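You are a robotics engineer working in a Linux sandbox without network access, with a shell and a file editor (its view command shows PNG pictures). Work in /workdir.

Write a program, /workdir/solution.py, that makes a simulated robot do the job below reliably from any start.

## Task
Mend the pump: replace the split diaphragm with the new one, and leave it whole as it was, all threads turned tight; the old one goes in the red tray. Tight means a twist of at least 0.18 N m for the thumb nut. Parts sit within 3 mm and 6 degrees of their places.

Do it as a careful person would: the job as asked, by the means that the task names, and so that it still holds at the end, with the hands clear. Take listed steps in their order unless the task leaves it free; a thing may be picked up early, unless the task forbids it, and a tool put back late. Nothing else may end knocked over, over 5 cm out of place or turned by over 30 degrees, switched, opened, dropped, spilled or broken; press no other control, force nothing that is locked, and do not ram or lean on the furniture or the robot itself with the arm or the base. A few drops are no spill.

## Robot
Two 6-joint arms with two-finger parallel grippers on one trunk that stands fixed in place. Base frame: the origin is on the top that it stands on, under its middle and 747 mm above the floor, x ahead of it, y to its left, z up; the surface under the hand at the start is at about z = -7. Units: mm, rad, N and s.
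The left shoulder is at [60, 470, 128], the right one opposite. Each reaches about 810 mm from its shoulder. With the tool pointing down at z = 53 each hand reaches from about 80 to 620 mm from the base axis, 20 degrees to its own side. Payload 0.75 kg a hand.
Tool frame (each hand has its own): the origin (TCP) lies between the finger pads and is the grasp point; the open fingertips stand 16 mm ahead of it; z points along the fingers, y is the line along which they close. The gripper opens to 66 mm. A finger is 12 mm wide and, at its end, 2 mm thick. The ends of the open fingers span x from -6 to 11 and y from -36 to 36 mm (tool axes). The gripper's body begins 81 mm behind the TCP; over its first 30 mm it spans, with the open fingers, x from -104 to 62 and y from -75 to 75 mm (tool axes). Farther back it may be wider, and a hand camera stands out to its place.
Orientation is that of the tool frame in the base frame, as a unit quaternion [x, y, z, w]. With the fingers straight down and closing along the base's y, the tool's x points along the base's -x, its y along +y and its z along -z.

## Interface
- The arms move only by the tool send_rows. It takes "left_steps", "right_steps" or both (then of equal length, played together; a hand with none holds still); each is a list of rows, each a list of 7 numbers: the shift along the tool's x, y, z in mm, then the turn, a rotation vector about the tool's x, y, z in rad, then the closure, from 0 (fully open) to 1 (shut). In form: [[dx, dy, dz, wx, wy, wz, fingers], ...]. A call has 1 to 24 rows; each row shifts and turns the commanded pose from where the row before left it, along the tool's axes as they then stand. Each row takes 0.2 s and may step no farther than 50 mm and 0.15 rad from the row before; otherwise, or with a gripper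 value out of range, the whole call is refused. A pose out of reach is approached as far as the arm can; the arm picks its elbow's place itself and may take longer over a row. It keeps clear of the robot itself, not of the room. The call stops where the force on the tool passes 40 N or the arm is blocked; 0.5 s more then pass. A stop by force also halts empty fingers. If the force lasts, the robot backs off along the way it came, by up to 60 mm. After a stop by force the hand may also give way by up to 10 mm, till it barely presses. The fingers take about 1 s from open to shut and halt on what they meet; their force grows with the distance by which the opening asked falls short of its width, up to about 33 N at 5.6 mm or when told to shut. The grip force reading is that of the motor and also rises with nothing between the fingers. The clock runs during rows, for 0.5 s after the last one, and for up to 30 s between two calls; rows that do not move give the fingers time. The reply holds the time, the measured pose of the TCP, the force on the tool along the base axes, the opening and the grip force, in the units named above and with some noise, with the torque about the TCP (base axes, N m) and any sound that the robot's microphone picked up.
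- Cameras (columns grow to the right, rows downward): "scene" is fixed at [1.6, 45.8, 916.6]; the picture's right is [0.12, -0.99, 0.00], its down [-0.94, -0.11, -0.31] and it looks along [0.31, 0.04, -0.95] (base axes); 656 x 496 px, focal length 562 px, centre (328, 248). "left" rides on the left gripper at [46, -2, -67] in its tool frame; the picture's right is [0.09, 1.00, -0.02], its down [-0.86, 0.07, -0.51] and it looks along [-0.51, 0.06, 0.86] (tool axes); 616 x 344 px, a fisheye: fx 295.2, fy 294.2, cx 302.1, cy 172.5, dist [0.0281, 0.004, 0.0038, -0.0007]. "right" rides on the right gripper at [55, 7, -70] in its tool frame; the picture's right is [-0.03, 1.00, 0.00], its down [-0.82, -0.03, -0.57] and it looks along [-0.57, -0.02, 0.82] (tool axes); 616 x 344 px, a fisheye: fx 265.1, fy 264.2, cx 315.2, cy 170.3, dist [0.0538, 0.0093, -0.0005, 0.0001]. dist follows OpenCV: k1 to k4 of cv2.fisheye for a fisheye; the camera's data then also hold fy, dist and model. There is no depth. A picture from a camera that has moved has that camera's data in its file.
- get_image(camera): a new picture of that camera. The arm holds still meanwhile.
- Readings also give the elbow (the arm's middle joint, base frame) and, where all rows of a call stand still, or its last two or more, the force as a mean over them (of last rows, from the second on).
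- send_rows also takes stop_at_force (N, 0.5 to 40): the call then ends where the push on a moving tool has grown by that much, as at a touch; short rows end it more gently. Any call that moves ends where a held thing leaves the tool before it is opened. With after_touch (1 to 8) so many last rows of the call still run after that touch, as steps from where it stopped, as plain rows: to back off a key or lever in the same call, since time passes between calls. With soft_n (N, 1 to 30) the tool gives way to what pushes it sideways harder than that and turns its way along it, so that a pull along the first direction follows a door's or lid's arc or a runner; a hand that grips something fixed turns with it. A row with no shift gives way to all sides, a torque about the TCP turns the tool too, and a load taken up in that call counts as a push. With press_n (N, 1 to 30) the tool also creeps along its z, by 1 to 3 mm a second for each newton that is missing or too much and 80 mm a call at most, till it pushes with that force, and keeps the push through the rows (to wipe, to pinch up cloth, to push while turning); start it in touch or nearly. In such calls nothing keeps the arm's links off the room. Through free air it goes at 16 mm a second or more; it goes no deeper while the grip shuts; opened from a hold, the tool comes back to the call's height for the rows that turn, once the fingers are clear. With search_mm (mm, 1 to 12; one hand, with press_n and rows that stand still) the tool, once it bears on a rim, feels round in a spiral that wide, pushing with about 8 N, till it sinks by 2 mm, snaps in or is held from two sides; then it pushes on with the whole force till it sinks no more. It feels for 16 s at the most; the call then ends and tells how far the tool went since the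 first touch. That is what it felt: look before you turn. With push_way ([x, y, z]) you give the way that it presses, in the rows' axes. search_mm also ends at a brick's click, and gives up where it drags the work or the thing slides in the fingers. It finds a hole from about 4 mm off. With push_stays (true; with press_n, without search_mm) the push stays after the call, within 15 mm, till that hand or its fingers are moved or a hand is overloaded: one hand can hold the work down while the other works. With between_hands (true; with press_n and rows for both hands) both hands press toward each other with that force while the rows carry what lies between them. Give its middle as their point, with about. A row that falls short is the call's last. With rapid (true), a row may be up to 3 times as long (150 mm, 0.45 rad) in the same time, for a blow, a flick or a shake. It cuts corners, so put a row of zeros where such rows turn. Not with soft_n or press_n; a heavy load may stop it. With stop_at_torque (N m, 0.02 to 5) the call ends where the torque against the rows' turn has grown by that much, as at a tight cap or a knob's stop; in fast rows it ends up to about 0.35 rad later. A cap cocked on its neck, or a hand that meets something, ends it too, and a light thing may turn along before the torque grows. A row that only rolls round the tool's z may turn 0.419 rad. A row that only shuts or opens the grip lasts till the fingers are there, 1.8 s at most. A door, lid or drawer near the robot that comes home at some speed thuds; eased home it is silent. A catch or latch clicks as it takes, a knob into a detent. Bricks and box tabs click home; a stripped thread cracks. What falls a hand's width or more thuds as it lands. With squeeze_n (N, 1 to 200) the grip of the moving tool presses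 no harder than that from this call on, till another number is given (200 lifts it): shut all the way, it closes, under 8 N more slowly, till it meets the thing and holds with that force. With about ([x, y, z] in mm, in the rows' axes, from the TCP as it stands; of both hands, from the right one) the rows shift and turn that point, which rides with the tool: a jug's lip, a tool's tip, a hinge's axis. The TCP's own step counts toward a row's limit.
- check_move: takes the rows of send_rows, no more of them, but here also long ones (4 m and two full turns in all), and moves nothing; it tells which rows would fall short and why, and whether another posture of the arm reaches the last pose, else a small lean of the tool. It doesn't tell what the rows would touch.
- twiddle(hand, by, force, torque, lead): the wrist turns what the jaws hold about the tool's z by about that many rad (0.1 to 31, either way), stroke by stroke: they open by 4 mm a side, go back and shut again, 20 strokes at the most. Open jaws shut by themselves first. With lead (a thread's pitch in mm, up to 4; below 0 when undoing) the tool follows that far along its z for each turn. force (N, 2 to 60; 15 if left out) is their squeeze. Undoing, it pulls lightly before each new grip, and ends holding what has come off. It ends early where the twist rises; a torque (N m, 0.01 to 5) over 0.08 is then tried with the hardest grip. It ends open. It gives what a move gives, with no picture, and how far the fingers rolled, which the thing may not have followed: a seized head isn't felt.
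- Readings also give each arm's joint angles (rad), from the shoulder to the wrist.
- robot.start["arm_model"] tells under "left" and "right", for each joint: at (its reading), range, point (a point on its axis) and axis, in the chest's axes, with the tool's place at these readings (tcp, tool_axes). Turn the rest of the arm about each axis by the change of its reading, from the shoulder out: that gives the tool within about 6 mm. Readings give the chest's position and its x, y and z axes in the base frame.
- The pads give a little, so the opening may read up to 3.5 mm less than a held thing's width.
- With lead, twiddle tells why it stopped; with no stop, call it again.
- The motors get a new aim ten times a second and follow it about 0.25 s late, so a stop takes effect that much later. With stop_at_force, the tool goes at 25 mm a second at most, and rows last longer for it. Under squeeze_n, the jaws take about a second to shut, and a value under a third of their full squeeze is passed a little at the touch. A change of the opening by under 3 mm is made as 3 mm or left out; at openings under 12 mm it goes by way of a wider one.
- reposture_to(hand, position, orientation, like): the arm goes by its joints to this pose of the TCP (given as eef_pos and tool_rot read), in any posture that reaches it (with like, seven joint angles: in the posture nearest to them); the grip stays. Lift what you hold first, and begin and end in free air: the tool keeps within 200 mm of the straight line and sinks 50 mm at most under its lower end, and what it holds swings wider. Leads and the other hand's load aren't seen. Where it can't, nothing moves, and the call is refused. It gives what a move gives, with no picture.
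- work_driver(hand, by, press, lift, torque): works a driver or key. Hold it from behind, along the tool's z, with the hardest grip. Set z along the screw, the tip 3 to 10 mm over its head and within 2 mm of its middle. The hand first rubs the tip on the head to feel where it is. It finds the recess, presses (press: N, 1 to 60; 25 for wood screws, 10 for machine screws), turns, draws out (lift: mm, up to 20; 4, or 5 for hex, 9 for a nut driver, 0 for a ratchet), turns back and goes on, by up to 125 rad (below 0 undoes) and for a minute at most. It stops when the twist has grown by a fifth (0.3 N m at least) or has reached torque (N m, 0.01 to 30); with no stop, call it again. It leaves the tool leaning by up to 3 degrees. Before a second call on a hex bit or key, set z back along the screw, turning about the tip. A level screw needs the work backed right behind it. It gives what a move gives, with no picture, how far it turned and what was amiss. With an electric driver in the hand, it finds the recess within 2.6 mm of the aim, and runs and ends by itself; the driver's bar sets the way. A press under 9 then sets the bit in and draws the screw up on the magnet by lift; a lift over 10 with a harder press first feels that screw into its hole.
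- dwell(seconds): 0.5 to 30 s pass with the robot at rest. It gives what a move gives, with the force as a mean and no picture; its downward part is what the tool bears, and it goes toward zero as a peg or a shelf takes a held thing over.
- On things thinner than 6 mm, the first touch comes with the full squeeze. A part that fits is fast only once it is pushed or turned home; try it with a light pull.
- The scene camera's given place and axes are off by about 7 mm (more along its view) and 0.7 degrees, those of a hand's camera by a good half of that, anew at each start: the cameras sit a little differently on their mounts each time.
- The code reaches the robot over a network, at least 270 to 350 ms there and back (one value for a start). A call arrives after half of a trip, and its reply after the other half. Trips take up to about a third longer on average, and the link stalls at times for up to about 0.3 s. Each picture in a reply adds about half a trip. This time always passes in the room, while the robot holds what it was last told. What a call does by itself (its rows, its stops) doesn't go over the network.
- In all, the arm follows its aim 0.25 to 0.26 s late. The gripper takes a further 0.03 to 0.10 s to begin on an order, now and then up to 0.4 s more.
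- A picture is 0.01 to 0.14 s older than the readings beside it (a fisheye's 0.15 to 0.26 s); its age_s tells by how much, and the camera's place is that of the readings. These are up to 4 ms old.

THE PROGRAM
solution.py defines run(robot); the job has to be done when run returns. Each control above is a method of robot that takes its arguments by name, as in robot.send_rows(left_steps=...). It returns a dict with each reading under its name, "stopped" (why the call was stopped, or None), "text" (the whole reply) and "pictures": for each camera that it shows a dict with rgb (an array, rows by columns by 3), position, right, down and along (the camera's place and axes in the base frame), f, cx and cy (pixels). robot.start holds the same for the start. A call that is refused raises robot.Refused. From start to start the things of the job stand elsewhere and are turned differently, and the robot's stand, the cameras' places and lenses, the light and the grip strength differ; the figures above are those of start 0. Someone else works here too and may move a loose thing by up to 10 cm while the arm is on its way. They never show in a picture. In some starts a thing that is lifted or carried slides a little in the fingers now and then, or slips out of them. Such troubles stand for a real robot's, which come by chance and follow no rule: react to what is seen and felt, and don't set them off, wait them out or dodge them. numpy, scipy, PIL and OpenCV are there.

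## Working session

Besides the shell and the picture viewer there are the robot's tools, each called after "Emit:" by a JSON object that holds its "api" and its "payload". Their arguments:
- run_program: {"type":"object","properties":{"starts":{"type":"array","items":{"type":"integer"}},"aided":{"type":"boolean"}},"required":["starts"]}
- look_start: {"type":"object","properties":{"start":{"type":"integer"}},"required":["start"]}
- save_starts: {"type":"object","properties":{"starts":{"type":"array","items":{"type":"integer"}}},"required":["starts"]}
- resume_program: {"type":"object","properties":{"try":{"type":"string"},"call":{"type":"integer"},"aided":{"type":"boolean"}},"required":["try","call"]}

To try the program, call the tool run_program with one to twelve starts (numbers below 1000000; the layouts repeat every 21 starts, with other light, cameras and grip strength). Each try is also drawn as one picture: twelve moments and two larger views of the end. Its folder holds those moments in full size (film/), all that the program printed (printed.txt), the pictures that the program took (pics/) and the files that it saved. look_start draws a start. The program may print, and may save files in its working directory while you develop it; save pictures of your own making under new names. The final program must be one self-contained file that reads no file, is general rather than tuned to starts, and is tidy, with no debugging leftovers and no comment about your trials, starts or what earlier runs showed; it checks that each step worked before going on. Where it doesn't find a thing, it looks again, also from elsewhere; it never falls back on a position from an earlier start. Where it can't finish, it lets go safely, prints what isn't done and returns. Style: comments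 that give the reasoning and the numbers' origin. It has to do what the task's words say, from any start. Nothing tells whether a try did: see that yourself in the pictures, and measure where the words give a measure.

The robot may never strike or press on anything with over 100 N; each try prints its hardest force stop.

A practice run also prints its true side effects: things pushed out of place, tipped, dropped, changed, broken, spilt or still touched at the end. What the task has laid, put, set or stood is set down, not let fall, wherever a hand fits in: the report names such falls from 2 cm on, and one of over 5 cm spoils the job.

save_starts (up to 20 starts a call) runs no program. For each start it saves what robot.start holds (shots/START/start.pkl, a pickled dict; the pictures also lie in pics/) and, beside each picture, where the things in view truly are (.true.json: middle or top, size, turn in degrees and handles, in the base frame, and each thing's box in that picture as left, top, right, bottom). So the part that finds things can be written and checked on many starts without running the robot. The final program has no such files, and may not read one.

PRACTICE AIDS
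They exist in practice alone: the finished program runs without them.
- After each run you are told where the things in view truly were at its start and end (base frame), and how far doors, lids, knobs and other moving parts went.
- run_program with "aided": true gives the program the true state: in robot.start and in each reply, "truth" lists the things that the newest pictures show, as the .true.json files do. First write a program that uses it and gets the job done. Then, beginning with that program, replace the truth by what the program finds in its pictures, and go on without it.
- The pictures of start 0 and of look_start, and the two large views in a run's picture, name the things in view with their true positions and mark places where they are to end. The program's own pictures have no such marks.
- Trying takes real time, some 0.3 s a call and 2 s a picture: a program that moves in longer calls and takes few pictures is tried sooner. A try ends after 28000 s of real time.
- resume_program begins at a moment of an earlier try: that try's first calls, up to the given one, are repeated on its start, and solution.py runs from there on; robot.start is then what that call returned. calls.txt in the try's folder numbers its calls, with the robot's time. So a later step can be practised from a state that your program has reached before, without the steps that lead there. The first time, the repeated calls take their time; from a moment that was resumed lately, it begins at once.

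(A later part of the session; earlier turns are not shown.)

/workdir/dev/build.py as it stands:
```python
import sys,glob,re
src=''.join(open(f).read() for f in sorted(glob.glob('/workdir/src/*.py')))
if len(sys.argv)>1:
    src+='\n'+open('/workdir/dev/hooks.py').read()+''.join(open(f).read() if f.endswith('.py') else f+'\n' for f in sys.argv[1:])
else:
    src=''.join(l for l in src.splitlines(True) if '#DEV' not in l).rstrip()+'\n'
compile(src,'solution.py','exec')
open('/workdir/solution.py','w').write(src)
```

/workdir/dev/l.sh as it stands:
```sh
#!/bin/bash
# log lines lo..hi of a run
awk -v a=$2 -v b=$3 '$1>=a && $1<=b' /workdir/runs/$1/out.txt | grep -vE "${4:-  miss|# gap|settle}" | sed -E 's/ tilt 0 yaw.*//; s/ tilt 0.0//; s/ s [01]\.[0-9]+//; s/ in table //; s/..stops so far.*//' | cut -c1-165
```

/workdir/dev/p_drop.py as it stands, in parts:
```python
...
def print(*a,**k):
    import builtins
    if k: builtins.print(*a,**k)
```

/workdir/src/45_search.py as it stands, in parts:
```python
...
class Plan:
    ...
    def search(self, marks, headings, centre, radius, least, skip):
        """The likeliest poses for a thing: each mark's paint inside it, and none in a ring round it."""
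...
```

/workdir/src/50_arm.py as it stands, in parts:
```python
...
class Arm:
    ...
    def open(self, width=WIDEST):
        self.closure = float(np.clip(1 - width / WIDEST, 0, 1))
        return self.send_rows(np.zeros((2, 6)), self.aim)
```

```bash
cd /workdir; bash dev/l.sh 080_start757 360 500 "  miss|# gap|settle|see (near|cover)"
```

```text
368 846.3s l roll<turn 18 [277.   64.9  78.6] F [ 0.8  1.8 -1.5] Mz 0.04 w 23.3 hold 1.4 stopped in row 2 (left hand): the torque grew by the amount asked; the comma
369 848.2s r press<turn 5 [150.5  86.1  74.1] F [ 0.   6.3 16.4] Mz 0.11 w 0.0   
370 849.7s l open<strokes 2 [276.   64.4  78.6] F [0.8 1.  0.4] Mz -0.01 w 40.3 hold 14.7  
371 851.0s l roll<strokes 2 [276.1  63.7  78.3] F [ 2.7 -4.4  1.6] Mz 0.0 w 40.3 hold 16.4  
372    see far nut 0.92 |u| 1.2 at [275.9  63.5  60.8] yaw -19.1 in pump [67.8 -0.2 67.2] 
372 # spin 0.0 4.5 6.04
373 853.1s l open<pinch 2 [275.8  63.9  78.2] F [-1.5  2.5  0.2] Mz -0.02 w 23.3 hold 17.2  
374 854.6s l roll<turn 19 [277.4  65.   78.4] F [ 2.6 -0.8 -0.4] Mz -0.02 w 23.0 hold 1.5 stopped in row 4 (left hand): the torque grew by the amount asked; the comm
375 856.5s r press<turn 5 [150.2  85.   74.3] F [ 0.8  7.3 13.1] Mz 0.13 w 0.0   
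376 858.1s l open<strokes 2 [277.   64.8  78.4] F [-1.3  2.8  0.6] Mz -0.03 w 40.1 hold 16.0  
377 861.2s l roll<strokes 11 [276.5  65.   78.1] F [ 1.1 -2.   0.5] Mz -0.04 w 40.1 hold 15.8  
378    see far nut 0.92 |u| 0.9 at [275.1  62.5  60.9] yaw -19.3 in pump [68.  -0.  67.3] 
380 # spin 0.0 4.2 6.52
381 868.9s l open<pinch 2 [275.1  62.9  80.5] F [ 0.4 -0.1  3.8] Mz 0.03 w 23.5 hold 16.9  
382 873.7s l roll<turn 18 [275.1  62.7  80.5] F [ 0.2 -0.4 -0.6] Mz 0.04 w 23.3 hold 17.1  
383 875.2s l open<strokes 2 [274.8  62.4  80.4] F [-1.   2.1  1.1] Mz 0.02 w 40.3 hold 15.9  
384 876.4s l roll<strokes 1 [275.3  62.6  80.5] F [0.1 1.6 1.4] Mz 0.0 w 40.3 hold 14.9  
385    see far nut 0.93 |u| 1.4 at [275.4  62.3  60.2] yaw -18.3 in pump [68.  -0.  66.7] 
385 # spin 4.5 4.5 5.74
386 878.5s l open<pinch 2 [274.9  62.4  80.4] F [ 0.8 -0.7  1.2] Mz 0.04 w 23.0 hold 15.4  
387 883.2s l roll<turn 19 [275.   62.3  80.6] F [-0.9 -0.5  4.4] Mz 0.01 w 22.8 hold 14.9  
388 885.5s l open<strokes 2 [275.3  62.4  80.6] F [ 1.  -1.2 -0.5] Mz 0.02 w 40.8 hold 15.6  
389 888.6s l roll<strokes 11 [275.3  62.3  80. ] F [ 0.2 -1.   0.8] Mz 0.0 w 40.8 hold 16.2  
390    see far nut 0.93 |u| 0.7 at [275.3  62.8  60.7] yaw -17.6 in pump [68.   0.  67.1] 
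390 # spin 9.0 4.2 6.28
391 890.9s l open<pinch 2 [275.   62.2  80. ] F [-0.2 -1.4  2.9] Mz -0.02 w 22.8 hold 16.1  
392 895.8s l roll<turn 18 [275.4  62.7  79.8] F [ 0.8 -1.1  7.5] Mz 0.02 w 22.8 hold 15.6  
393 897.5s l open<strokes 2 [275.1  62.4  79.8] F [ 2.5 -3.5  3. ] Mz -0.01 w 40.8 hold 15.3  
394 900.6s l roll<strokes 11 [275.3  62.4  79.8] F [-0.8  2.9  0.1] Mz 0.0 w 40.8 hold 15.9  
395    see far nut 0.97 |u| 0.9 at [275.7  62.8  60.5] yaw -17.2 in pump [68.  0. 67.] 
395 # spin 13.2 4.2 6.01
396 903.0s l open<pinch 2 [275.   62.4  79.8] F [ 1.2 -0.8  1.7] Mz 0.03 w 22.8 hold 15.2  
397 907.5s l roll<turn 18 [275.2  62.8  79.8] F [0.  4.2 1.8] Mz 0.0 w 22.8 hold 16.1  
398 909.4s l open<strokes 2 [275.5  63.   79.7] F [ 0.7 -1.7  0.1] Mz 0.01 w 40.8 hold 16.8  
399 912.5s l roll<strokes 11 [274.7  62.6  79.8] F [-3.4  5.4  0.2] Mz -0.02 w 40.8 hold 16.8  
400    see far nut 0.96 |u| 0.8 at [275.6  62.9  60.5] yaw -17.1 in pump [68.   0.  66.9] 
400 # spin 17.4 4.2 6.06
401 914.8s l open<pinch 2 [274.4  62.7  79.7] F [-2.   5.3  0.5] Mz 0.0 w 22.8 hold 17.6  
402 916.1s l roll<turn 2 [274.5  62.5  79.7] F [-0.4  1.3  1.2] Mz 0.03 w 22.8 hold 16.7  
403 918.6s l move<lift 8 [274.7  62.9  95.3] F [-0.1  1.2 -4.5] Mz 0.02 w 22.8 hold 16.9  
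404    see far nut 1.00 |u| 0.7 at [275.5  63.7  75.7] yaw -130.0 tilt 0.4 in left [ 0.8 -0.1 19.6] 
405 920.9s l move<draw_clear 3 [274.6  63.4  97.6] F [ 1.1 -2.4 -2.6] Mz 0.01 w 22.8 hold 17.3  
406 922.8s r press<back_off 5 [150.6  83.8  74.2] F [0.1 0.  0.2] Mz 0.09 w 0.0   
407 924.5s r open<back_off 2 [150.5  83.4  74.5] F [ 0.3 -5.3 -2.4] Mz 0.15 w 6.0   
408 926.8s r move<back_off 7 [127.2  69.3 119.6] F [ 0.9  5.2 -2.3] Mz 0.2 w 6.0   
410 932.1s l go<set_down 17 [278.7 250.6 100.6] F [ 6.4 -6.8 -0.3] Mz -0.02 w 22.8   
411    see far nut 1.00 |u| 0.4 at [277.9 250.8  80.8] yaw -45.0 tilt 1.4 in left [ 0.7 -0.1 19.6] 
411 # place [278.  252.   -5.2] 0.0
412 935.9s l move<set_down 11 [278.1 247.6  22.8] F [-2.9  2.9  0.8] Mz 0.03 w 22.8   
413 937.7s l sink<touch_down 5 [275.6 248.8  15.3] F [-3.2  3.7  2. ] Mz 0.02 w 22.8   
414 939.6s l sink<touch_down 5 [275.6 248.7  15.2] F [-0.2  3.7 10. ] Mz 0.04 w 22.8   
414 # ground 0.81
415 941.5s l press<set_down 5 [275.4 248.5  15.2] F [-1.3  1.6  0.4] Mz -0.01 w 22.8   
416 943.1s l open<set_down 2 [275.1 248.   15.3] F [-0.6 -1.1 -0.1] Mz -0.02 w 40.8   
417 945.4s l move<back_off 7 [276.2 248.5  58.9] F [ 1.6 -1.4 -3.5] Mz 0.03 w 40.8   
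418    see far nut 0.87 |u| 0.5 at [274.7 248.6  -5.1] yaw -44.9 
```

```bash
cd /workdir; cp -r src bak/src_080; cat > solution.py <<'E'
def run(robot):
    print([l for l in robot.start["text"].splitlines() if "stop" in l or "eef" in l or "contact" in l])
    robot.get_image(camera="scene")
E
```

```text
(no output)
```

Emit:
{"api": "resume_program", "payload": {"try": "076_start757", "call": 734}}

```text
start 757: the program ran to its end; ended at 1628 s after 1 calls; force stops 1, the hardest at 45 N; side effects: none; picture: runs/081_start757/film.png
truly, at the start (base frame, mm): air pump middle [193.0, 204.0, 32.0], turned -52.0 degrees; pump cover middle [197.0, 199.0, 33.0], turned -52.0 degrees; new diaphragm middle [204.0, 479.0, 8.0], turned 135.0 degrees; thumb nut middle [156.0, 252.0, 63.0], turned 58.0 degrees; thumb nut middle [238.0, 147.0, 65.0], turned 143.0 degrees; scrap top [213.0, -28.0, 1.0], turned 173.0 degrees; teal t-shirt middle [290.0, -323.0, 32.0], its own corners (two of the hem, then the upper outer ends) [[311.0, -385.0, -2.0], [267.0, -331.0, -2.0], [307.0, -218.0, -2.0], [331.0, -301.0, -2.0]], the middle of its top edge [313.0, -309.0, 74.0], 17% lying open; spares board middle [309.0, 401.0, 1.0], turned -122.0 degrees; air pump leaflet middle [472.0, 240.0, 130.0], turned -103.0 degrees; sponge filter leaflet middle [447.0, -890.0, 130.0], turned -93.0 degrees; orange towel middle [356.0, 656.0, 18.0], its own corners [[263.0, 670.0, -2.0], [300.0, 578.0, -2.0], [364.0, 535.0, 0.0], [452.0, 724.0, -2.0]], 23% lying open
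truly, at the end (base frame, mm): air pump middle [228.0, 76.0, 32.0], turned -20.0 degrees; pump cover middle [233.0, 74.0, 33.0], turned -19.0 degrees; new diaphragm middle [225.0, 77.0, 30.0], turned 98.0 degrees; thumb nut middle [171.0, 96.0, 63.0], turned 34.0 degrees; thumb nut middle [296.0, 51.0, 63.0], turned 13.0 degrees; split diaphragm middle [212.0, -71.0, 12.0], turned 127.0 degrees; scrap top [192.0, -70.0, 1.0], turned 147.0 degrees; red tray middle [192.0, -70.0, 7.0], turned 147.0 degrees; air pump leaflet middle [472.0, 240.0, 130.0], turned -103.0 degrees; teal t-shirt middle [290.0, -323.0, 32.0], its own corners (two of the hem, then the upper outer ends) [[311.0, -385.0, -2.0], [267.0, -331.0, -2.0], [307.0, -218.0, -2.0], [331.0, -301.0, -2.0]], the middle of its top edge [313.0, -309.0, 74.0], 17% lying open; temple leaflet middle [243.0, -878.0, 130.0], turned -93.0 degrees; sponge filter leaflet middle [447.0, -890.0, 130.0], turned -93.0 degrees; spares board middle [309.0, 401.0, 1.0], turned -122.0 degrees
['left_eef_pos: [287.9, 44.9, 134.4]', 'left_contact_force: [1.4, -3.0, -2.0]', 'right_eef_pos: [262.7, -580.9, 220.7]', 'right_contact_force: [4.2, -3.0, 2.7]', 'stops so far: 1, the hardest at 45 N']
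```

```bash
cd /workdir; ls runs/081_start757 runs/081_start757/film; ls runs/081_start757/pics | tail -30 | tr '\n' ' '; grep -n "HOLDS\|HOLD_DOWN" src/*.py | head -20; grep -n -A8 "^HOLDS" src/70_job.py; grep -n -B1 -A14 "def back_off" src/60_hand.py
```

```text
runs/081_start757:
calls.txt
film
film.png
pics
printed.txt
solution.py

runs/081_start757/film:
00_0s.png
01_62s.png
02_110s.png
03_183s.png
04_258s.png
05_408s.png
06_562s.png
07_839s.png
08_983s.png
09_1212s.png
10_1419s.png
11_1628s.png
797_scene.json 797_scene.png src/60_hand.py:6:HOLD_DOWN = 12.0                   # N on the pump; friction in the joints adds about half as much
src/60_hand.py:217:                self.other.press(HOLD_DOWN + pull / 5)
src/70_job.py:14:HOLDS = {**{name: [(-np.sign(stud) * x, y, ROOF + z)
src/70_job.py:287:        spots = carry(world.pose("pump"), np.array(HOLDS[name]) * world.size)
src/70_job.py:340:        holder.press(HOLD_DOWN)
src/70_job.py:426:            hand.other.press(HOLD_DOWN)
src/70_job.py:472:        if name in HOLDS and name in world.on("pump"):
14:HOLDS = {**{name: [(-np.sign(stud) * x, y, ROOF + z)
15-                   for x, y, z in ((60, 0, 13), (56, 12, 0), (56, -12, 0), (42, 0, 0))]
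16-            for name, stud in STUDS.items()},
17-         "keeper": [(-21, 0, 42), (0, 0, 42)],
18-         "old diaphragm": [(x, y, DECK) for x in (-33, 24) for y in (-12, -5, 5, 12)] + [(43, 0, 48.9)]}
19-
20-
21-def excess(a, b):
22-    return np.maximum(a - b, 0)
265-
266:    def back_off(self, distance=45):
267-        if self.pressing:
268-            self.press(0)
269-        if self.width < EMPTY:                            # shut pads can nip what they have pressed on
270-            self.open(5)
271-        self.move(self.drawn_back(self.pose, distance), step=10)
272-
273-    def choose_place(self, places):
274-        """The first of some places that has room for the load and for the hand, if any has."""
275-        name, grip = self.load, self.grip(self.load)
276-        # What was picked up lying over is turned as far as the hand can lean, and tips the rest of the way.
277-        lean, axis = np.pi - tilt_of(grip), unit(np.cross([0, 0, 1], grip[2, :3]))
278-        tilts = sorted({max(lean - most, 0) for most in STEEPEST + np.arange(0, 0.5, 0.07)})
279-        for spot, tilt in ((spot, tilt) for spot in places for tilt in tilts):
280-            stance = self.world.resting(name, rot(tilt * axis))
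```

```bash
cd /workdir; python3 - <<'E'
import cv2
a=cv2.imread('runs/076_start757/film.png'); print(a.shape)
cv2.imwrite('view/a.jpg',cv2.resize(a,None,fx=1500/a.shape[1],fy=1500/a.shape[1],interpolation=cv2.INTER_AREA))
E
python3 - <<'E'
# drift of the holder during nut work, from logs of all dev runs
import pickle,glob,numpy as np,re
rows=[]
for f in sorted(glob.glob('/workdir/runs/07[3457]_*/out.txt')+glob.glob('/workdir/runs/06[4-7]_*/out.txt')):
    L=open(f).read().splitlines(); step=-1; cur=None; team=None
    for l in L:
        m=re.search(r'## STEP (\d+)',l)
        if m: step=int(m.group(1))
        if '# team' in l: team=l
        m=re.match(r'(\d+) \S+ (\w) press<(\w+) \d+ \[([^\]]*)\] F \[([^\]]*)\]',l)
        if m and step in (2,3,14,15):
            p=np.array(m.group(4).split(),float); F=np.array(m.group(5).split(),float)
            if m.group(3)=='hold_for': cur=(m.group(2),p,F,team)
            elif m.group(3)=='back_off' and cur and cur[0]==m.group(2):
                sh=np.array([60,470 if cur[0]=='l' else -470])
                rows.append((np.linalg.norm(p-cur[1]),f[14:-8],step,cur[0],round(np.linalg.norm(p[:2]-sh)),(p-cur[1]).round(1),cur[2],cur[3].split('team')[1][-32:],m.group(1))); cur=None
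rows.sort(key=lambda r:-r[0]); print(len(rows))
for r in rows[:16]: print(*r[1:])
for s in 'lr':
  for lo,hi in ((0,400),(400,500),(500,550),(550,600),(600,700)):
    d=[r[0] for r in rows if r[3]==s and lo<=r[4]<hi]
    if d: print(s,lo,hi,len(d),np.percentile(d,[50,90,100]).round(1))
E
```

```text
(1000, 1280, 3)
345
067_start706 15 l 329 [ 4.1  3.5 -6. ] [-0.7 -0.9 17.8] 5.76 0.0 0.8 [-58.9   0.   72.7] 681
073_start720 15 l 422 [-2.6  5.5 -0.2] [ 6.3 -8.7 19.7] .67 0.0 0.55 [-57.6  -0.   71. ] 765
064_start640 14 r 559 [-4.6 -3.8  0.2] [ 3.5  6.3 17.6] 35 6.02 0.0 0.8 [52.9 11.3 57.6] 639
065_start653 15 l 382 [-0.1  5.6 -1.4] [ 2.2 -6.8 18.6] .14 0.0 0.55 [-59.5   0.   73.4] 738
073_start720 14 r 554 [-4.8 -2.9  0.4] [ 7.5 11.2 16.5] 3.4 0.0 0.55 [ 53.8 -11.5  58.6] 600
074_start728 15 r 641 [-2.2 -5.  -0.1] [-0.9 19.4 17.2] .97 0.0 0.55 [-61.2   0.   75.5] 704
073_start724 14 r 563 [-5.  -1.4  0.1] [ 2.5  4.7 17. ] .5 6.02 0.0 0.8 [52.9 11.3 57.7] 619
074_start727 15 l 335 [ 3.4  0.7 -3.8] [ 5.2 -2.  18.5] 5.76 0.0 0.8 [-58.9  -0.   72.7] 651
075_start728 14 r 619 [-3.7 -2.7  0.7] [ 4.9  8.  20.4] 5.76 0.0 0.8 [ 57.1 -12.2  62.2] 579
074_start716 2 r 474 [ 2.5 -3.6 -1.4] [ 3.3 12.6 19.3] 7 3.14 0.0 0.55 [59.4  0.  73.3] 144
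064_start645 15 l 378 [-1.9  3.7 -1.9] [ 1.8 -8.2 14.8] .66 0.0 0.55 [-55.4   0.   68.3] 768
075_start745 14 r 565 [-4.3 -1.4  0.3] [ 2.2  4.  18.1] 85 6.02 0.0 0.8 [52.8 11.3 57.6] 608
066_start699 15 l 412 [-3.7  2.4  1. ] [ 8.9 -7.  17.1] 3.4 0.0 0.55 [-57.6   0.   71. ] 794
066_start700 14 r 497 [-2.1 -3.9  0.4] [ 3.3 10.1 19. ] 3.4 0.0 0.55 [ 53.  -11.3  57.7] 752
066_start697 14 r 551 [-3.2 -3.   0.4] [ 6.4  8.9 16.7] 9 5.76 0.0 0.55 [59.2 12.7 64.5] 614
067_start710 15 l 370 [ 3.9  0.6 -1.8] [ 5.5 -3.6 20.1] 5.76 0.0 0.8 [-62.4   0.   77. ] 727
l 0 400 82 [1.9 3.5 8.1]
l 400 500 60 [1.3 3.1 6.1]
r 400 500 34 [1.5 4.  4.6]
r 500 550 68 [1.5 3.  3.8]
r 550 600 72 [2.1 3.6 6. ]
r 600 700 29 [2.7 4.2 5.5]
```

View /workdir/view/a.jpg

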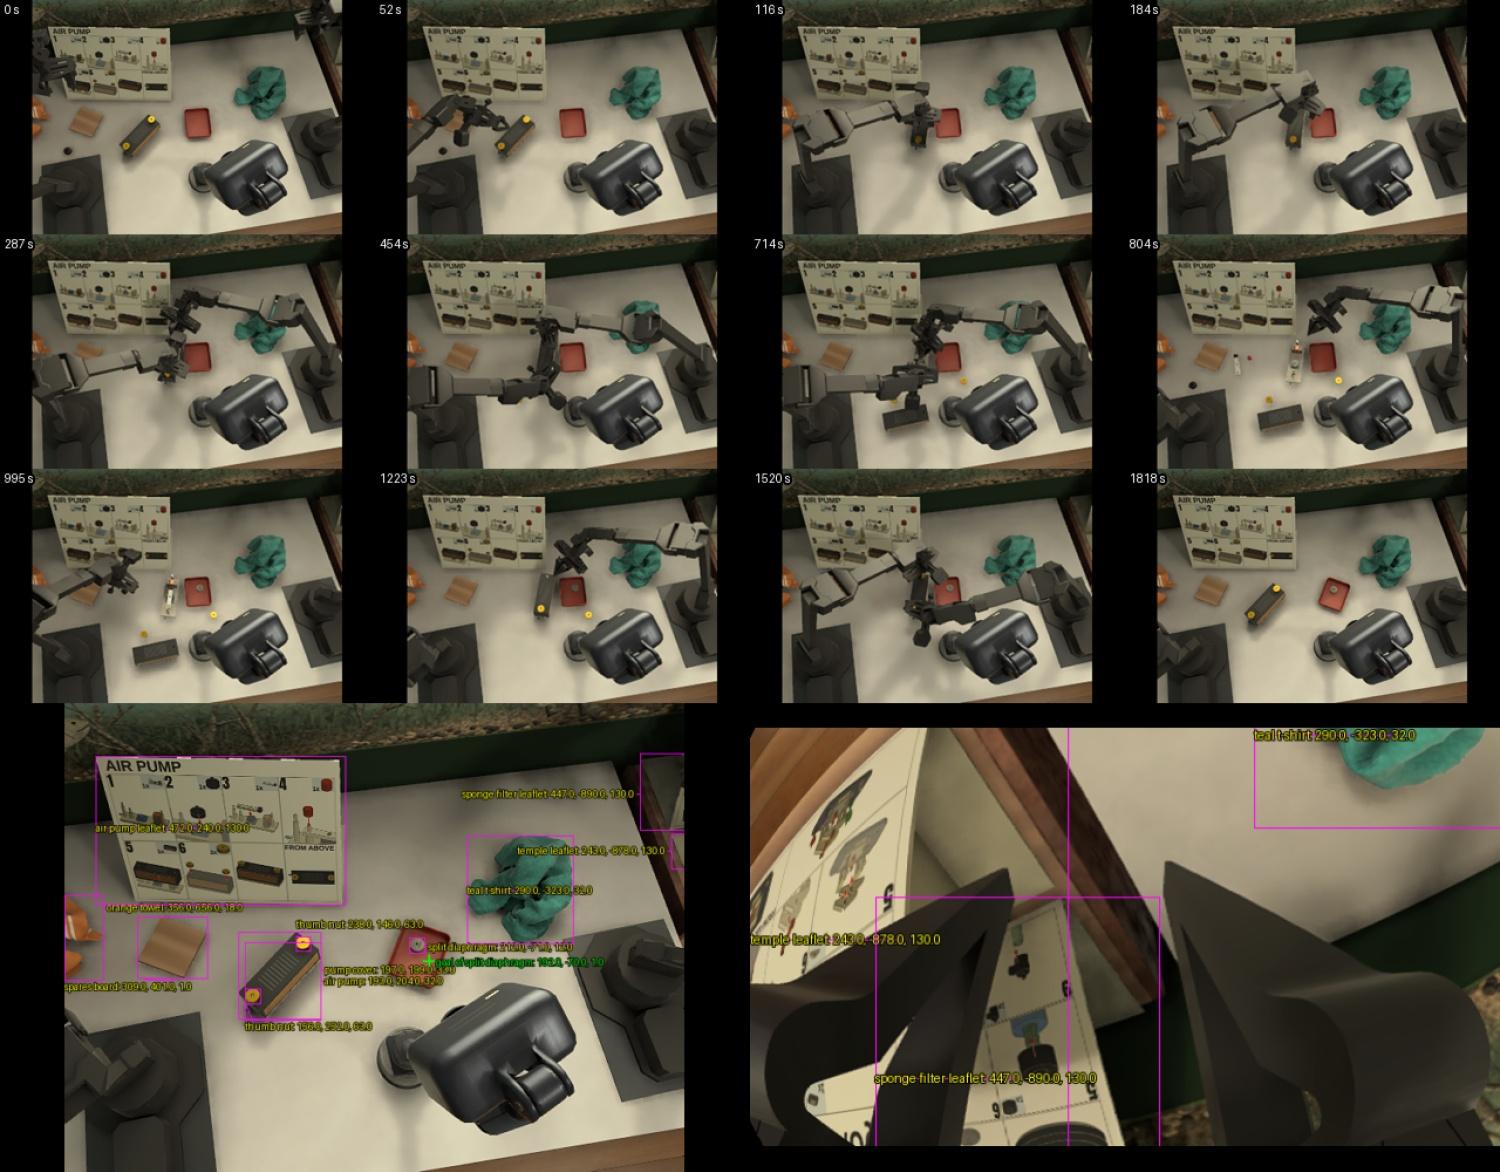

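```bash
cd /workdir; python3 - <<'E'
import glob,numpy as np,re
n=0
for f in sorted(glob.glob('/workdir/runs/0[5-7]*/out.txt')):
    P=[]
    for l in open(f):
        m=re.match(r'(\d+)\s+see (tray|new diaphragm) ([\d.]+) .* at \[([^\]]*)\] yaw (\S+).* in table',l)
        if m and float(m.group(3))>0.75 and m.group(2)=='tray': P.append((int(m.group(1)),*np.array(m.group(4).split(),float)[:2],float(m.group(5))))
    if len(P)>1:
        n+=1; P=np.array(P); d=np.linalg.norm(np.diff(P[:,1:3],axis=0),axis=1); i=d.argmax()
        if d[i]>15: print(f[14:-8],P[i],P[i+1],d[i].round())
print(n)
E
grep -c "has moved\|not where it was" runs/07[345]_*/out.txt | awk -F: '{s+=$2} END{print s, NR}'; grep -h "has moved\|not where it was" runs/0[567]*/out.txt | sed 's/^[0-9]* //' | sort | uniq -c
```

```text
0
13 36
      2 # FAILED the cover has moved
      4 # FAILED the cover is not where it was
      1 # FAILED the far nut has moved
      3 # FAILED the far nut is not where it was
      1 # FAILED the keeper has moved
      1 # FAILED the keeper is not where it was
      1 # FAILED the lever has moved
      6 # FAILED the lever is not where it was
      4 # FAILED the near nut has moved
      4 # FAILED the near nut is not where it was
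      5 # FAILED the new diaphragm has moved
      2 # FAILED the new diaphragm is not where it was
      8 # FAILED the old diaphragm has moved
      3 # FAILED the old diaphragm is not where it was
      4 # FAILED the pump is not where it was
      2 # FAILED the tray has moved
      1 # FAILED the tray is not where it was
```

```bash
cd /workdir; for f in $(grep -l "the tray has moved\|the tray is not where" runs/0[4567]*/out.txt); do echo $f; grep -E "tray" $f | cut -c1-120 | awk 'NR<=40' | grep -B2 -A4 FAILED; done; grep -n -A22 "def free_places" src/70_job.py
```

```text
runs/050_start9/out.txt
353 ## STEP 9 put the old diaphragm in the tray t 783.8 cpu 53
358 # FAILED the tray is not where it was
runs/052_start27/out.txt
321 ## STEP 9 put the old diaphragm in the tray t 756.9 cpu 56
329 # FAILED the tray has moved
runs/052_start31/out.txt
326 ## STEP 9 put the old diaphragm in the tray t 764.3 cpu 57
395 # FAILED the tray has moved
167:    def free_places(self, name, need, cost, yaws):
168-        """Poses for a thing with `need` mm of bare table round its middle line, the cheapest first."""
169-        world = self.world
170-        own = world.all_of(name) if name in world.on("table") else []
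171-        points = np.pad(SPOTS.reshape(-1, 2), ((0, 0), (0, 1)), constant_values=world.table + 8)
172-
173-        def distance(names):
174-            return world.distance(points, names).reshape(SPOTS.shape[:2])
175-
176-        def cramped(free):
177-            free = free[::COARSE, ::COARSE] | (distance(own) < 15)
178-            return excess(need, COARSE * CELL * cv2.distanceTransform(free.astype(np.uint8), cv2.DIST_L2, 3))
179-
180-        cost = (cost + 50 * excess(need, distance(set(world.on("table")) - set(own)))
181-                + 15 * cramped(self.bare) + 5 * cramped(~Plan(world, self.overview()).cluttered()[0])
182-                + 2 * excess(90, distance(["stand", "leaflet", "wall"])))  # these are tall, and the hand is wide
183-        # A long thing is as badly placed as the worst point along it.
184-        half = int(abs(PARTS[name].holes[0]) * 0.85 / COARSE / CELL)
185-        costs = np.zeros((len(yaws),) + cost.shape)
186-        for i, yaw in enumerate(yaws):
187-            line = np.zeros((2 * half + 1,) * 2, np.uint8)
188-            line[tuple(np.round(half + np.outer([np.cos(yaw), np.sin(yaw)], range(-half, half + 1))).astype(int))] = 1
189-            costs[i] = cv2.dilate(cost, line)
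```

```bash
cd /workdir; python3 dev/build.py; awk 'length>120' solution.py; python3 dev/unused.py; grep -nE "DEV|log\(|open\(['\"]|pickle|truth|trial|earlier|runs?/" solution.py; python3 -m pyflakes solution.py 2>/dev/null; wc -l solution.py; cp solution.py bak/solution_082.py; sed -n 1,24p solution.py
```

```text
unused def run
search {'score'}
leaflet {'score'}
undefined set()
106:        self.earlier = None                                      # a picture that fills in what the arms hide
271:        return np.log(COLOURS[paint] * np.where(face, 0.75, 1.0)[:, None] + DARK) @ OPPONENT.T
673:            if picture.earlier:
674:                behind_arm &= self.hidden_by_arms(picture.earlier)(uv, X)
870:            middle, *rim = np.log(sample(picture.rgb, picture.project(X)[None])[0].mean(1) + DARK)
889:    return np.log((rgb + DARK) / (np.array(PAINT["table"]) + DARK)) @ OPPONENT.T
978:        places, green = GROUND[::4, ::4], np.log(self.rgb[..., 1] + DARK)
1768:        earlier = self.world.photograph(self.robot, "scene", self.robot.start)
1769:        earlier.joints = {hand.side: hand.zero for hand in self.hands}
1774:        picture.rgb[hidden] = (earlier.rgb * np.median(picture.rgb / (earlier.rgb + 1), axis=(0, 1)))[hidden]
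1775:        picture.earlier = earlier
2373 solution.py
"""Mends an air pump: takes it apart, swaps its split diaphragm for the new one, and closes it again.

Two thumb nuts hold the cover. Under it a red keeper holds a lever on its pin, and the lever lies over
the diaphragm's stem. The pump is light, so one hand holds it down while the other turns or pulls.

The arms are read some millimetres and degrees off, while the fits forgive under a millimetre. So
the parts' shapes are fitted to the edges in the hands' pictures, and one filter learns from these
where the things are, how they sit in the fingers, and how the arms' readings err. Each step checks
itself by picture, touch or sound; after a mishap the things are looked for and it starts afresh.

Lengths are in mm, angles in rad, forces in N; poses are 4 x 4 matrices, in the base frame unless said.
A "share" is the part of a thing's edges that a picture shows where they should be: over about 0.7
when the thing is there, and under 0.5 when they match by chance.
"""
from functools import partial
from typing import NamedTuple

import cv2
import numpy as np
from scipy.ndimage import gaussian_filter
from scipy.spatial.distance import cdist
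from scipy.spatial.transform import Rotation

# ---------------------------------------------------------------- poses and cameras
```

Emit:
{"api": "run_program", "payload": {"starts": [758,759,760,761,762,763,764,765,766,767,768,769]}}

```text
start 758: the program ran to its end; ended at 1742 s after 786 calls; force stops 0; side effects: none; picture: runs/082_start758/film.png
truly, at the start (base frame, mm): 
truly, at the end (base frame, mm): 
The pump is mended, both nuts are tight, and the old diaphragm is in the tray.

start 759: the program ran to its end; ended at 1574 s after 733 calls; force stops 0; side effects: none; picture: runs/082_start759/film.png
truly, at the start (base frame, mm): air pump middle [290.0, 70.0, 28.0], turned -164.0 degrees; pump cover middle [284.0, 69.0, 28.0], turned -164.0 degrees; new diaphragm middle [310.0, 224.0, 5.0], turned 176.0 degrees; thumb nut middle [346.0, 86.0, 58.0], turned -70.0 degrees; thumb nut middle [223.0, 51.0, 58.0], turned 131.0 degrees; scrap top [299.0, -142.0, -2.0], turned -5.0 degrees; spares board middle [503.0, 204.0, -2.0], turned 46.0 degrees; red tray middle [299.0, -142.0, 4.0], turned -5.0 degrees; air pump leaflet middle [522.0, -106.0, 127.0], turned -105.0 degrees; orange towel middle [509.0, 469.0, 15.0], its own corners [[420.0, 495.0, -5.0], [443.0, 399.0, -5.0], [501.0, 348.0, -3.0], [614.0, 523.0, -5.0]], 23% lying open
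truly, at the end (base frame, mm): air pump middle [289.0, 72.0, 28.0], turned -156.0 degrees; pump cover middle [284.0, 70.0, 28.0], turned -155.0 degrees; thumb nut middle [342.0, 97.0, 57.0], turned -170.0 degrees; thumb nut middle [225.0, 44.0, 57.0], turned -178.0 degrees; split diaphragm middle [301.0, -137.0, 8.0], turned -21.0 degrees; scrap top [299.0, -142.0, -2.0], turned -5.0 degrees; teal t-shirt middle [308.0, -492.0, 29.0], its own corners (two of the hem, then the upper outer ends) [[321.0, -555.0, -5.0], [284.0, -497.0, -5.0], [340.0, -390.0, -5.0], [352.0, -476.0, -5.0]], the middle of its top edge [333.0, -480.0, 71.0], 17% lying open; orange towel middle [509.0, 469.0, 15.0], its own corners [[420.0, 495.0, -5.0], [443.0, 399.0, -5.0], [501.0, 348.0, -3.0], [614.0, 523.0, -5.0]], 23% lying open
The pump is mended, both nuts are tight, and the old diaphragm is in the tray.

start 760: the program ran to its end; ended at 1610 s after 765 calls; force stops 0; side effects: none; picture: runs/082_start760/film.png
truly, at the start (base frame, mm): air pump middle [333.0, 75.0, 33.0], turned -81.0 degrees; pump cover middle [334.0, 68.0, 34.0], turned -81.0 degrees; new diaphragm middle [366.0, 321.0, 14.0], turned 157.0 degrees; thumb nut middle [323.0, 139.0, 67.0], turned 104.0 degrees; thumb nut middle [345.0, -3.0, 69.0], turned -66.0 degrees; scrap top [386.0, -107.0, -1.0], turned -65.0 degrees; red tray middle [386.0, -107.0, 6.0], turned -65.0 degrees; air pump leaflet middle [522.0, 223.0, 128.0], turned -81.0 degrees; spares board middle [309.0, 310.0, 0.0], turned -64.0 degrees; teal t-shirt middle [446.0, -388.0, 31.0], its own corners (two of the hem, then the upper outer ends) [[482.0, -443.0, -3.0], [426.0, -402.0, -3.0], [437.0, -282.0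, -3.0], [480.0, -357.0, -3.0]], the middle of its top edge [464.0, -369.0, 72.0], 17% lying open; orange towel middle [270.0, 577.0, 17.0], its own corners [[177.0, 568.0, -3.0], [235.0, 487.0, -4.0], [308.0, 462.0, -2.0], [346.0, 667.0, -4.0]], 23% lying open
truly, at the end (base frame, mm): air pump middle [325.0, 77.0, 33.0], turned -83.0 degrees; pump cover middle [326.0, 70.0, 34.0], turned -84.0 degrees; thumb nut middle [318.0, 142.0, 67.0], turned 7.0 degrees; thumb nut middle [334.0, -1.0, 67.0], turned 51.0 degrees; split diaphragm middle [372.0, -88.0, 11.0], turned 21.0 degrees; scrap top [386.0, -107.0, -1.0], turned -65.0 degrees; orange towel middle [270.0, 577.0, 17.0], its own corners [[177.0, 568.0, -3.0], [235.0, 487.0, -4.0], [308.0, 462.0, -2.0], [346.0, 667.0, -4.0]], 23% lying open; teal t-shirt middle [446.0, -388.0, 31.0], its own corners (two of the hem, then the upper outer ends) [[482.0, -443.0, -3.0], [426.0, -402.0, -3.0], [437.0, -282.0, -3.0], [480.0, -357.0, -3.0]], the middle of its top edge [464.0, -369.0, 72.0], 17% lying open; spares board middle [306.0, 309.0, 0.0], turned -65.0 degrees
The pump is mended, both nuts are tight, and the old diaphragm is in the tray.

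start 761: the program ran to its end; ended at 1847 s after 833 calls; force stops 0; side effects: none; picture: runs/082_start761/film.png
truly, at the start (base frame, mm): air pump middle [341.0, 102.0, 32.0], turned -87.0 degrees; pump cover middle [341.0, 96.0, 32.0], turned -87.0 degrees; new diaphragm middle [243.0, 258.0, 18.0], turned -120.0 degrees; thumb nut middle [338.0, 159.0, 62.0], turned 1.0 degrees; thumb nut middle [345.0, 33.0, 61.0], turned -87.0 degrees; scrap top [310.0, -89.0, 2.0], turned -39.0 degrees; red tray middle [310.0, -89.0, 9.0], turned -39.0 degrees; air pump leaflet middle [547.0, 4.0, 131.0], turned -69.0 degrees; spares board middle [225.0, 289.0, 3.0], turned -95.0 degrees; orange towel middle [306.0, 533.0, 19.0], its own corners [[213.0, 524.0, -1.0], [271.0, 443.0, -1.0], [344.0, 418.0, 1.0], [382.0, 623.0, -1.0]], 23% lying open; teal t-shirt middle [487.0, -431.0, 33.0], its own corners (two of the hem, then the upper outer ends) [[523.0, -485.0, 0.0], [467.0, -445.0, 0.0], [477.0, -325.0, 0.0], [521.0, -400.0, -1.0]], the middle of its top edge [505.0, -412.0, 75.0], 17% lying open
truly, at the end (base frame, mm): air pump middle [339.0, 101.0, 32.0], turned -87.0 degrees; pump cover middle [340.0, 95.0, 32.0], turned -87.0 degrees; thumb nut middle [336.0, 159.0, 61.0], turned 164.0 degrees; thumb nut middle [342.0, 32.0, 61.0], turned -151.0 degrees; split diaphragm middle [314.0, -91.0, 13.0], turned -127.0 degrees; scrap top [310.0, -89.0, 2.0], turned -39.0 degrees; teal t-shirt middle [487.0, -431.0, 33.0], its own corners (two of the hem, then the upper outer ends) [[523.0, -485.0, 0.0], [467.0, -445.0, 0.0], [477.0, -325.0, 0.0], [521.0, -400.0, -1.0]], the middle of its top edge [505.0, -412.0, 75.0], 17% lying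 open; spares board middle [224.0, 289.0, 3.0], turned -95.0 degrees
The pump is mended, both nuts are tight, and the old diaphragm is in the tray.

start 762: the program ran to its end; ended at 1585 s after 755 calls; force stops 0; side effects: none; picture: runs/082_start762/film.png
truly, at the start (base frame, mm): 
truly, at the end (base frame, mm): 
The pump is mended, both nuts are tight, and the old diaphragm is in the tray.

start 763: the program ran to its end; ended at 1556 s after 735 calls; force stops 0; side effects: none; picture: runs/082_start763/film.png
truly, at the start (base frame, mm): air pump middle [265.0, 68.0, 27.0], turned -103.0 degrees; pump cover middle [263.0, 62.0, 27.0], turned -103.0 degrees; new diaphragm middle [302.0, 238.0, 4.0], turned -36.0 degrees; thumb nut middle [278.0, 125.0, 57.0], turned -103.0 degrees; thumb nut middle [249.0, 0.0, 58.0], turned -40.0 degrees; scrap top [281.0, -104.0, -3.0], turned -86.0 degrees; air pump leaflet middle [467.0, -25.0, 126.0], turned -96.0 degrees; red tray middle [281.0, -104.0, 3.0], turned -86.0 degrees; spares board middle [204.0, 292.0, -3.0], turned -75.0 degrees; orange towel middle [306.0, 538.0, 14.0], its own corners [[213.0, 548.0, -6.0], [254.0, 458.0, -6.0], [321.0, 418.0, -4.0], [399.0, 612.0, -6.0]], 23% lying open; teal t-shirt middle [288.0, -443.0, 28.0], its own corners (two of the hem, then the upper outer ends) [[312.0, -503.0, -6.0], [266.0, -452.0, -6.0], [300.0, -337.0, -6.0], [328.0, -419.0, -6.0]], the middle of its top edge [310.0, -427.0, 70.0], 17% lying open
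truly, at the end (base frame, mm): air pump middle [260.0, 77.0, 27.0], turned -103.0 degrees; pump cover middle [259.0, 73.0, 27.0], turned -103.0 degrees; thumb nut middle [273.0, 134.0, 57.0], turned -138.0 degrees; thumb nut middle [244.0, 9.0, 57.0], turned 159.0 degrees; split diaphragm middle [281.0, -100.0, 7.0], turned -72.0 degrees; scrap top [281.0, -104.0, -3.0], turned -86.0 degrees; orange towel middle [306.0, 538.0, 14.0], its own corners [[213.0, 548.0, -6.0], [254.0, 458.0, -6.0], [321.0, 418.0, -4.0], [399.0, 612.0, -6.0]], 23% lying open; teal t-shirt middle [288.0, -443.0, 28.0], its own corners (two of the hem, then the upper outer ends) [[312.0, -503.0, -6.0], [266.0, -452.0, -6.0], [300.0, -337.0, -6.0], [328.0, -419.0, -6.0]], the middle of its top edge [310.0, -427.0, 70.0], 17% lying open; spares board middle [204.0, 292.0, -3.0], turned -75.0 degrees; temple leaflet middle [268.0, -999.0, 126.0], turned -91.0 degrees
The pump is mended, both nuts are tight, and the old diaphragm is in the tray.

start 764: the program ran to its end; ended at 1958 s after 930 calls; force stops 0; side effects: none; picture: runs/082_start764/film.png
truly, at the start (base frame, mm): air pump middle [332.0, 339.0, 25.0], turned -95.0 degrees; pump cover middle [331.0, 333.0, 26.0], turned -95.0 degrees; new diaphragm middle [185.0, 330.0, 11.0], turned -173.0 degrees; thumb nut middle [337.0, 397.0, 55.0], turned -95.0 degrees; thumb nut middle [326.0, 270.0, 56.0], turned -163.0 degrees; scrap top [229.0, 9.0, -4.0], turned 56.0 degrees; teal t-shirt middle [251.0, -331.0, 27.0], its own corners (two of the hem, then the upper outer ends) [[273.0, -392.0, -7.0], [228.0, -339.0, -7.0], [268.0, -226.0, -7.0], [292.0, -309.0, -7.0]], the middle of its top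 edge [274.0, -316.0, 69.0], 17% lying open; orange towel middle [313.0, 648.0, 13.0], its own corners [[220.0, 662.0, -7.0], [257.0, 570.0, -7.0], [322.0, 527.0, -5.0], [409.0, 717.0, -7.0]], 23% lying open; spares board middle [211.0, 354.0, -4.0], turned -90.0 degrees; air pump leaflet middle [467.0, 138.0, 125.0], turned -96.0 degrees; sponge filter leaflet middle [411.0, -897.0, 125.0], turned -93.0 degrees
truly, at the end (base frame, mm): air pump middle [325.0, 336.0, 25.0], turned -94.0 degrees; pump cover middle [325.0, 330.0, 26.0], turned -94.0 degrees; thumb nut middle [329.0, 394.0, 55.0], turned -129.0 degrees; thumb nut middle [320.0, 267.0, 55.0], turned 134.0 degrees; split diaphragm middle [239.0, 17.0, 6.0], turned 71.0 degrees; scrap top [229.0, 9.0, -4.0], turned 56.0 degrees; orange towel middle [313.0, 648.0, 13.0], its own corners [[220.0, 662.0, -7.0], [257.0, 570.0, -7.0], [322.0, 527.0, -6.0], [417.0, 723.0, -7.0]], 25% lying open; teal t-shirt middle [251.0, -331.0, 27.0], its own corners (two of the hem, then the upper outer ends) [[273.0, -392.0, -7.0], [228.0, -339.0, -7.0], [268.0, -226.0, -7.0], [292.0, -309.0, -7.0]], the middle of its top edge [274.0, -316.0, 69.0], 17% lying open; spares board middle [211.0, 354.0, -4.0], turned -90.0 degrees; temple leaflet middle [206.0, -886.0, 125.0], turned -93.0 degrees; sponge filter leaflet middle [411.0, -897.0, 125.0], turned -93.0 degrees
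The pump is mended, both nuts are tight, and the old diaphragm is in the tray.

start 765: the program ran to its end; ended at 1529 s after 669 calls; force stops 0; side effects: none; picture: runs/082_start765/film.png
truly, at the start (base frame, mm): air pump middle [159.0, 75.0, 36.0], turned -80.0 degrees; pump cover middle [160.0, 69.0, 36.0], turned -80.0 degrees; new diaphragm middle [195.0, 264.0, 18.0], turned 99.0 degrees; thumb nut middle [147.0, 140.0, 69.0], turned -80.0 degrees; thumb nut middle [172.0, -2.0, 70.0], turned -153.0 degrees; scrap top [257.0, -109.0, 1.0], turned 35.0 degrees; red tray middle [257.0, -109.0, 8.0], turned 35.0 degrees; air pump leaflet middle [468.0, 150.0, 130.0], turned -78.0 degrees; spares board middle [210.0, 258.0, 2.0], turned -104.0 degrees; orange towel middle [297.0, 515.0, 19.0], its own corners [[204.0, 517.0, -2.0], [252.0, 430.0, -2.0], [322.0, 397.0, 0.0], [383.0, 597.0, -2.0]], 23% lying open
truly, at the end (base frame, mm): air pump middle [157.0, 83.0, 36.0], turned -82.0 degrees; pump cover middle [158.0, 78.0, 36.0], turned -82.0 degrees; thumb nut middle [148.0, 149.0, 69.0], turned 148.0 degrees; thumb nut middle [169.0, 5.0, 69.0], turned -148.0 degrees; split diaphragm middle [247.0, -108.0, 13.0], turned -145.0 degrees; scrap top [257.0, -109.0, 1.0], turned 35.0 degrees; orange towel middle [297.0, 515.0, 19.0], its own corners [[204.0, 517.0, -2.0], [252.0, 430.0, -2.0], [322.0, 397.0, 0.0], [383.0, 597.0, -2.0]], 23% lying open; teal t-shirt middle [367.0, -463.0, 32.0], its own corners (two of the hem, then the upper outer ends) [[397.0, -521.0, -1.0], [346.0, -474.0, -1.0], [370.0, -357.0, -1.0], [405.0, -436.0, -2.0]], the middle of its top edge [388.0, -446.0, 74.0], 17% lying open; spares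 board middle [210.0, 258.0, 2.0], turned -104.0 degrees
The pump is mended, both nuts are tight, and the old diaphragm is in the tray.

start 766: the program ran to its end; ended at 1465 s after 669 calls; force stops 0; side effects: none; picture: runs/082_start766/film.png
truly, at the start (base frame, mm): 
truly, at the end (base frame, mm): air pump middle [235.0, 140.0, 29.0], turned -96.0 degrees; pump cover middle [235.0, 135.0, 29.0], turned -95.0 degrees; thumb nut middle [241.0, 198.0, 58.0], turned -76.0 degrees; thumb nut middle [228.0, 71.0, 59.0], turned 64.0 degrees; split diaphragm middle [308.0, -112.0, 10.0], turned -166.0 degrees; scrap top [304.0, -106.0, -1.0], turned -119.0 degrees; teal t-shirt middle [320.0, -399.0, 30.0], its own corners (two of the hem, then the upper outer ends) [[334.0, -462.0, -4.0], [296.0, -404.0, -4.0], [349.0, -296.0, -4.0], [363.0, -381.0, -4.0]], the middle of its top edge [344.0, -387.0, 72.0], 17% lying open; orange towel middle [496.0, 566.0, 16.0], its own corners [[406.0, 591.0, -4.0], [432.0, 495.0, -4.0], [491.0, 445.0, -2.0], [600.0, 624.0, -4.0]], 23% lying open; temple leaflet middle [209.0, -944.0, 128.0], turned -100.0 degrees; sponge filter leaflet middle [411.0, -979.0, 128.0], turned -100.0 degrees
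The pump is mended, both nuts are tight, and the old diaphragm is in the tray.

start 767: the program ran to its end; ended at 1626 s after 729 calls; force stops 0; side effects: none; picture: runs/082_start767/film.png
truly, at the start (base frame, mm): 
truly, at the end (base frame, mm): 
The pump is mended, both nuts are tight, and the old diaphragm is in the tray.

start 768: the program ran to its end; ended at 1729 s after 842 calls; force stops 0; side effects: none; picture: runs/082_start768/film.png
truly, at the start (base frame, mm): air pump middle [269.0, 51.0, 38.0], turned -11.0 degrees; pump cover middle [275.0, 49.0, 38.0], turned -11.0 degrees; new diaphragm middle [265.0, 330.0, 20.0], turned -111.0 degrees; thumb nut middle [204.0, 63.0, 71.0], turned -11.0 degrees; thumb nut middle [346.0, 36.0, 72.0], turned -167.0 degrees; scrap top [237.0, -82.0, 4.0], turned -74.0 degrees; air pump leaflet middle [488.0, 203.0, 132.0], turned -94.0 degrees; red tray middle [237.0, -82.0, 11.0], turned -74.0 degrees; spares board middle [275.0, 359.0, 4.0], turned -115.0 degrees; teal t-shirt middle [324.0, -380.0, 35.0], its own corners (two of the hem, then the upper outer ends) [[346.0, -441.0, 1.0], [301.0, -389.0, 1.0], [340.0, -275.0, 1.0], [364.0, -358.0, 1.0]], the middle of its top edge [346.0, -366.0, 76.0], 17% lying open
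truly, at the end (base frame, mm): air pump middle [267.0, 57.0, 38.0], turned -14.0 degrees; pump cover middle [272.0, 54.0, 38.0], turned -14.0 degrees; thumb nut middle [203.0, 74.0, 71.0], turned -110.0 degrees; thumb nut middle [343.0, 37.0, 71.0], turned 18.0 degrees; split diaphragm middle [233.0, -80.0, 16.0], turned 136.0 degrees; scrap top [237.0, -82.0, 4.0], turned -74.0 degrees; orange towel middle [375.0, 599.0, 21.0], its own corners [[283.0, 612.0, 1.0], [321.0, 521.0, 0.0], [386.0, 479.0, 2.0], [470.0, 669.0, 0.0]], 23% lying open; teal t-shirt middle [324.0, -380.0, 35.0], its own corners (two of the hem, then the upper outer ends) [[346.0, -441.0, 1.0], [301.0, -389.0, 1.0], [340.0, -275.0, 1.0], [364.0, -358.0, 1.0]], the middle of its top edge [346.0, -366.0, 76.0], 17% lying open; spares board middle [275.0, 359.0, 4.0], turned -114.0 degrees; temple leaflet middle [285.0, -935.0, 132.0], turned -92.0 degrees; sponge filter leaflet middle [490.0, -944.0, 132.0], turned -92.0 degrees
The pump is mended, both nuts are tight, and the old diaphragm is in the tray.

start 769: the program ran to its end; ended at 1617 s after 686 calls; force stops 0; side effects: none; picture: runs/082_start769/film.png
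truly, at the start (base frame, mm): air pump middle [211.0, 103.0, 35.0], turned -76.0 degrees; pump cover middle [212.0, 98.0, 35.0], turned -76.0 degrees; new diaphragm middle [310.0, 295.0, 19.0], turned 6.0 degrees; thumb nut middle [196.0, 163.0, 67.0], turned 70.0 degrees; thumb nut middle [228.0, 33.0, 66.0], turned -76.0 degrees; scrap top [300.0, -113.0, 3.0], turned 20.0 degrees; air pump leaflet middle [517.0, -23.0, 132.0], turned -96.0 degrees; red tray middle [300.0, -113.0, 10.0], turned 20.0 degrees; spares board middle [304.0, 318.0, 4.0], turned -105.0 degrees; orange towel middle [403.0, 545.0, 20.0], its own corners [[311.0, 561.0, 0.0], [346.0, 468.0, 0.0], [410.0, 424.0, 2.0], [500.0, 613.0, 0.0]], 23% lying open; teal t-shirt middle [325.0, -433.0, 34.0], its own corners (two of the hem, then the upper outer ends) [[345.0, -494.0, 1.0], [301.0, -440.0, 1.0], [343.0, -328.0, 1.0], [365.0, -411.0, 0.0]], the middle of its top edge [347.0, -418.0, 76.0], 17% lying open
truly, at the end (base frame, mm): air pump middle [211.0, 108.0, 35.0], turned -76.0 degrees; pump cover middle [212.0, 103.0, 35.0], turned -76.0 degrees; thumb nut middle [196.0, 167.0, 66.0], turned 79.0 degrees; thumb nut middle [229.0, 37.0, 66.0], turned -110.0 degrees; split diaphragm middle [305.0, -117.0, 14.0], turned -102.0 degrees; scrap top [300.0, -113.0, 3.0], turned 20.0 degrees; teal t-shirt middle [325.0, -433.0, 34.0], its own corners (two of the hem, then the upper outer ends) [[345.0, -494.0, 1.0], [301.0, -440.0, 1.0], [343.0, -328.0, 1.0], [365.0, -411.0, 0.0]], the middle of its top edge [347.0, -418.0, 76.0], 17% lying open; orange towel middle [403.0, 545.0, 20.0], its own corners [[311.0, 561.0, 0.0], [346.0, 468.0, 0.0], [410.0, 424.0, 2.0], [500.0, 613.0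, 0.0]], 23% lying open; spares board middle [304.0, 318.0, 4.0], turned -105.0 degrees; temple leaflet middle [270.0, -986.0, 132.0], turned -94.0 degrees
The pump is mended, both nuts are tight, and the old diaphragm is in the tray.
```

```bash
cd /workdir; cat dev/ends.py; python3 dev/ends.py 082 758 762 767; python3 - <<'E'
import cv2,numpy as np
ims=[cv2.imread(f'runs/076_start{k}/film.png')[600:,:640] for k in (746,750,753)]
cv2.imwrite('view/b.jpg',np.hstack(ims))
E
ls runs/082_start758/film; cmp solution.py bak/solution_082.py && echo same
```

```text
import cv2,sys,glob,numpy as np
ims=[]
for k in sys.argv[2:]:
    im=cv2.imread(f'/workdir/runs/{sys.argv[1]}_start{k}/film.png')[-480:]
    im=cv2.resize(im,None,fx=0.65,fy=0.65,interpolation=cv2.INTER_AREA); cv2.putText(im,k,(5,300),0,0.7,(0,255,255),2); ims.append(im)
if len(ims)%2: ims.append(0*im)
cv2.imwrite('/workdir/view/a.jpg',np.vstack([np.hstack(ims[i:i+2]) for i in range(0,len(ims),2)]))
00_0s.png
01_50s.png
02_117s.png
03_206s.png
04_326s.png
05_487s.png
06_708s.png
07_805s.png
08_995s.png
09_1187s.png
10_1461s.png
11_1742s.png
same
```

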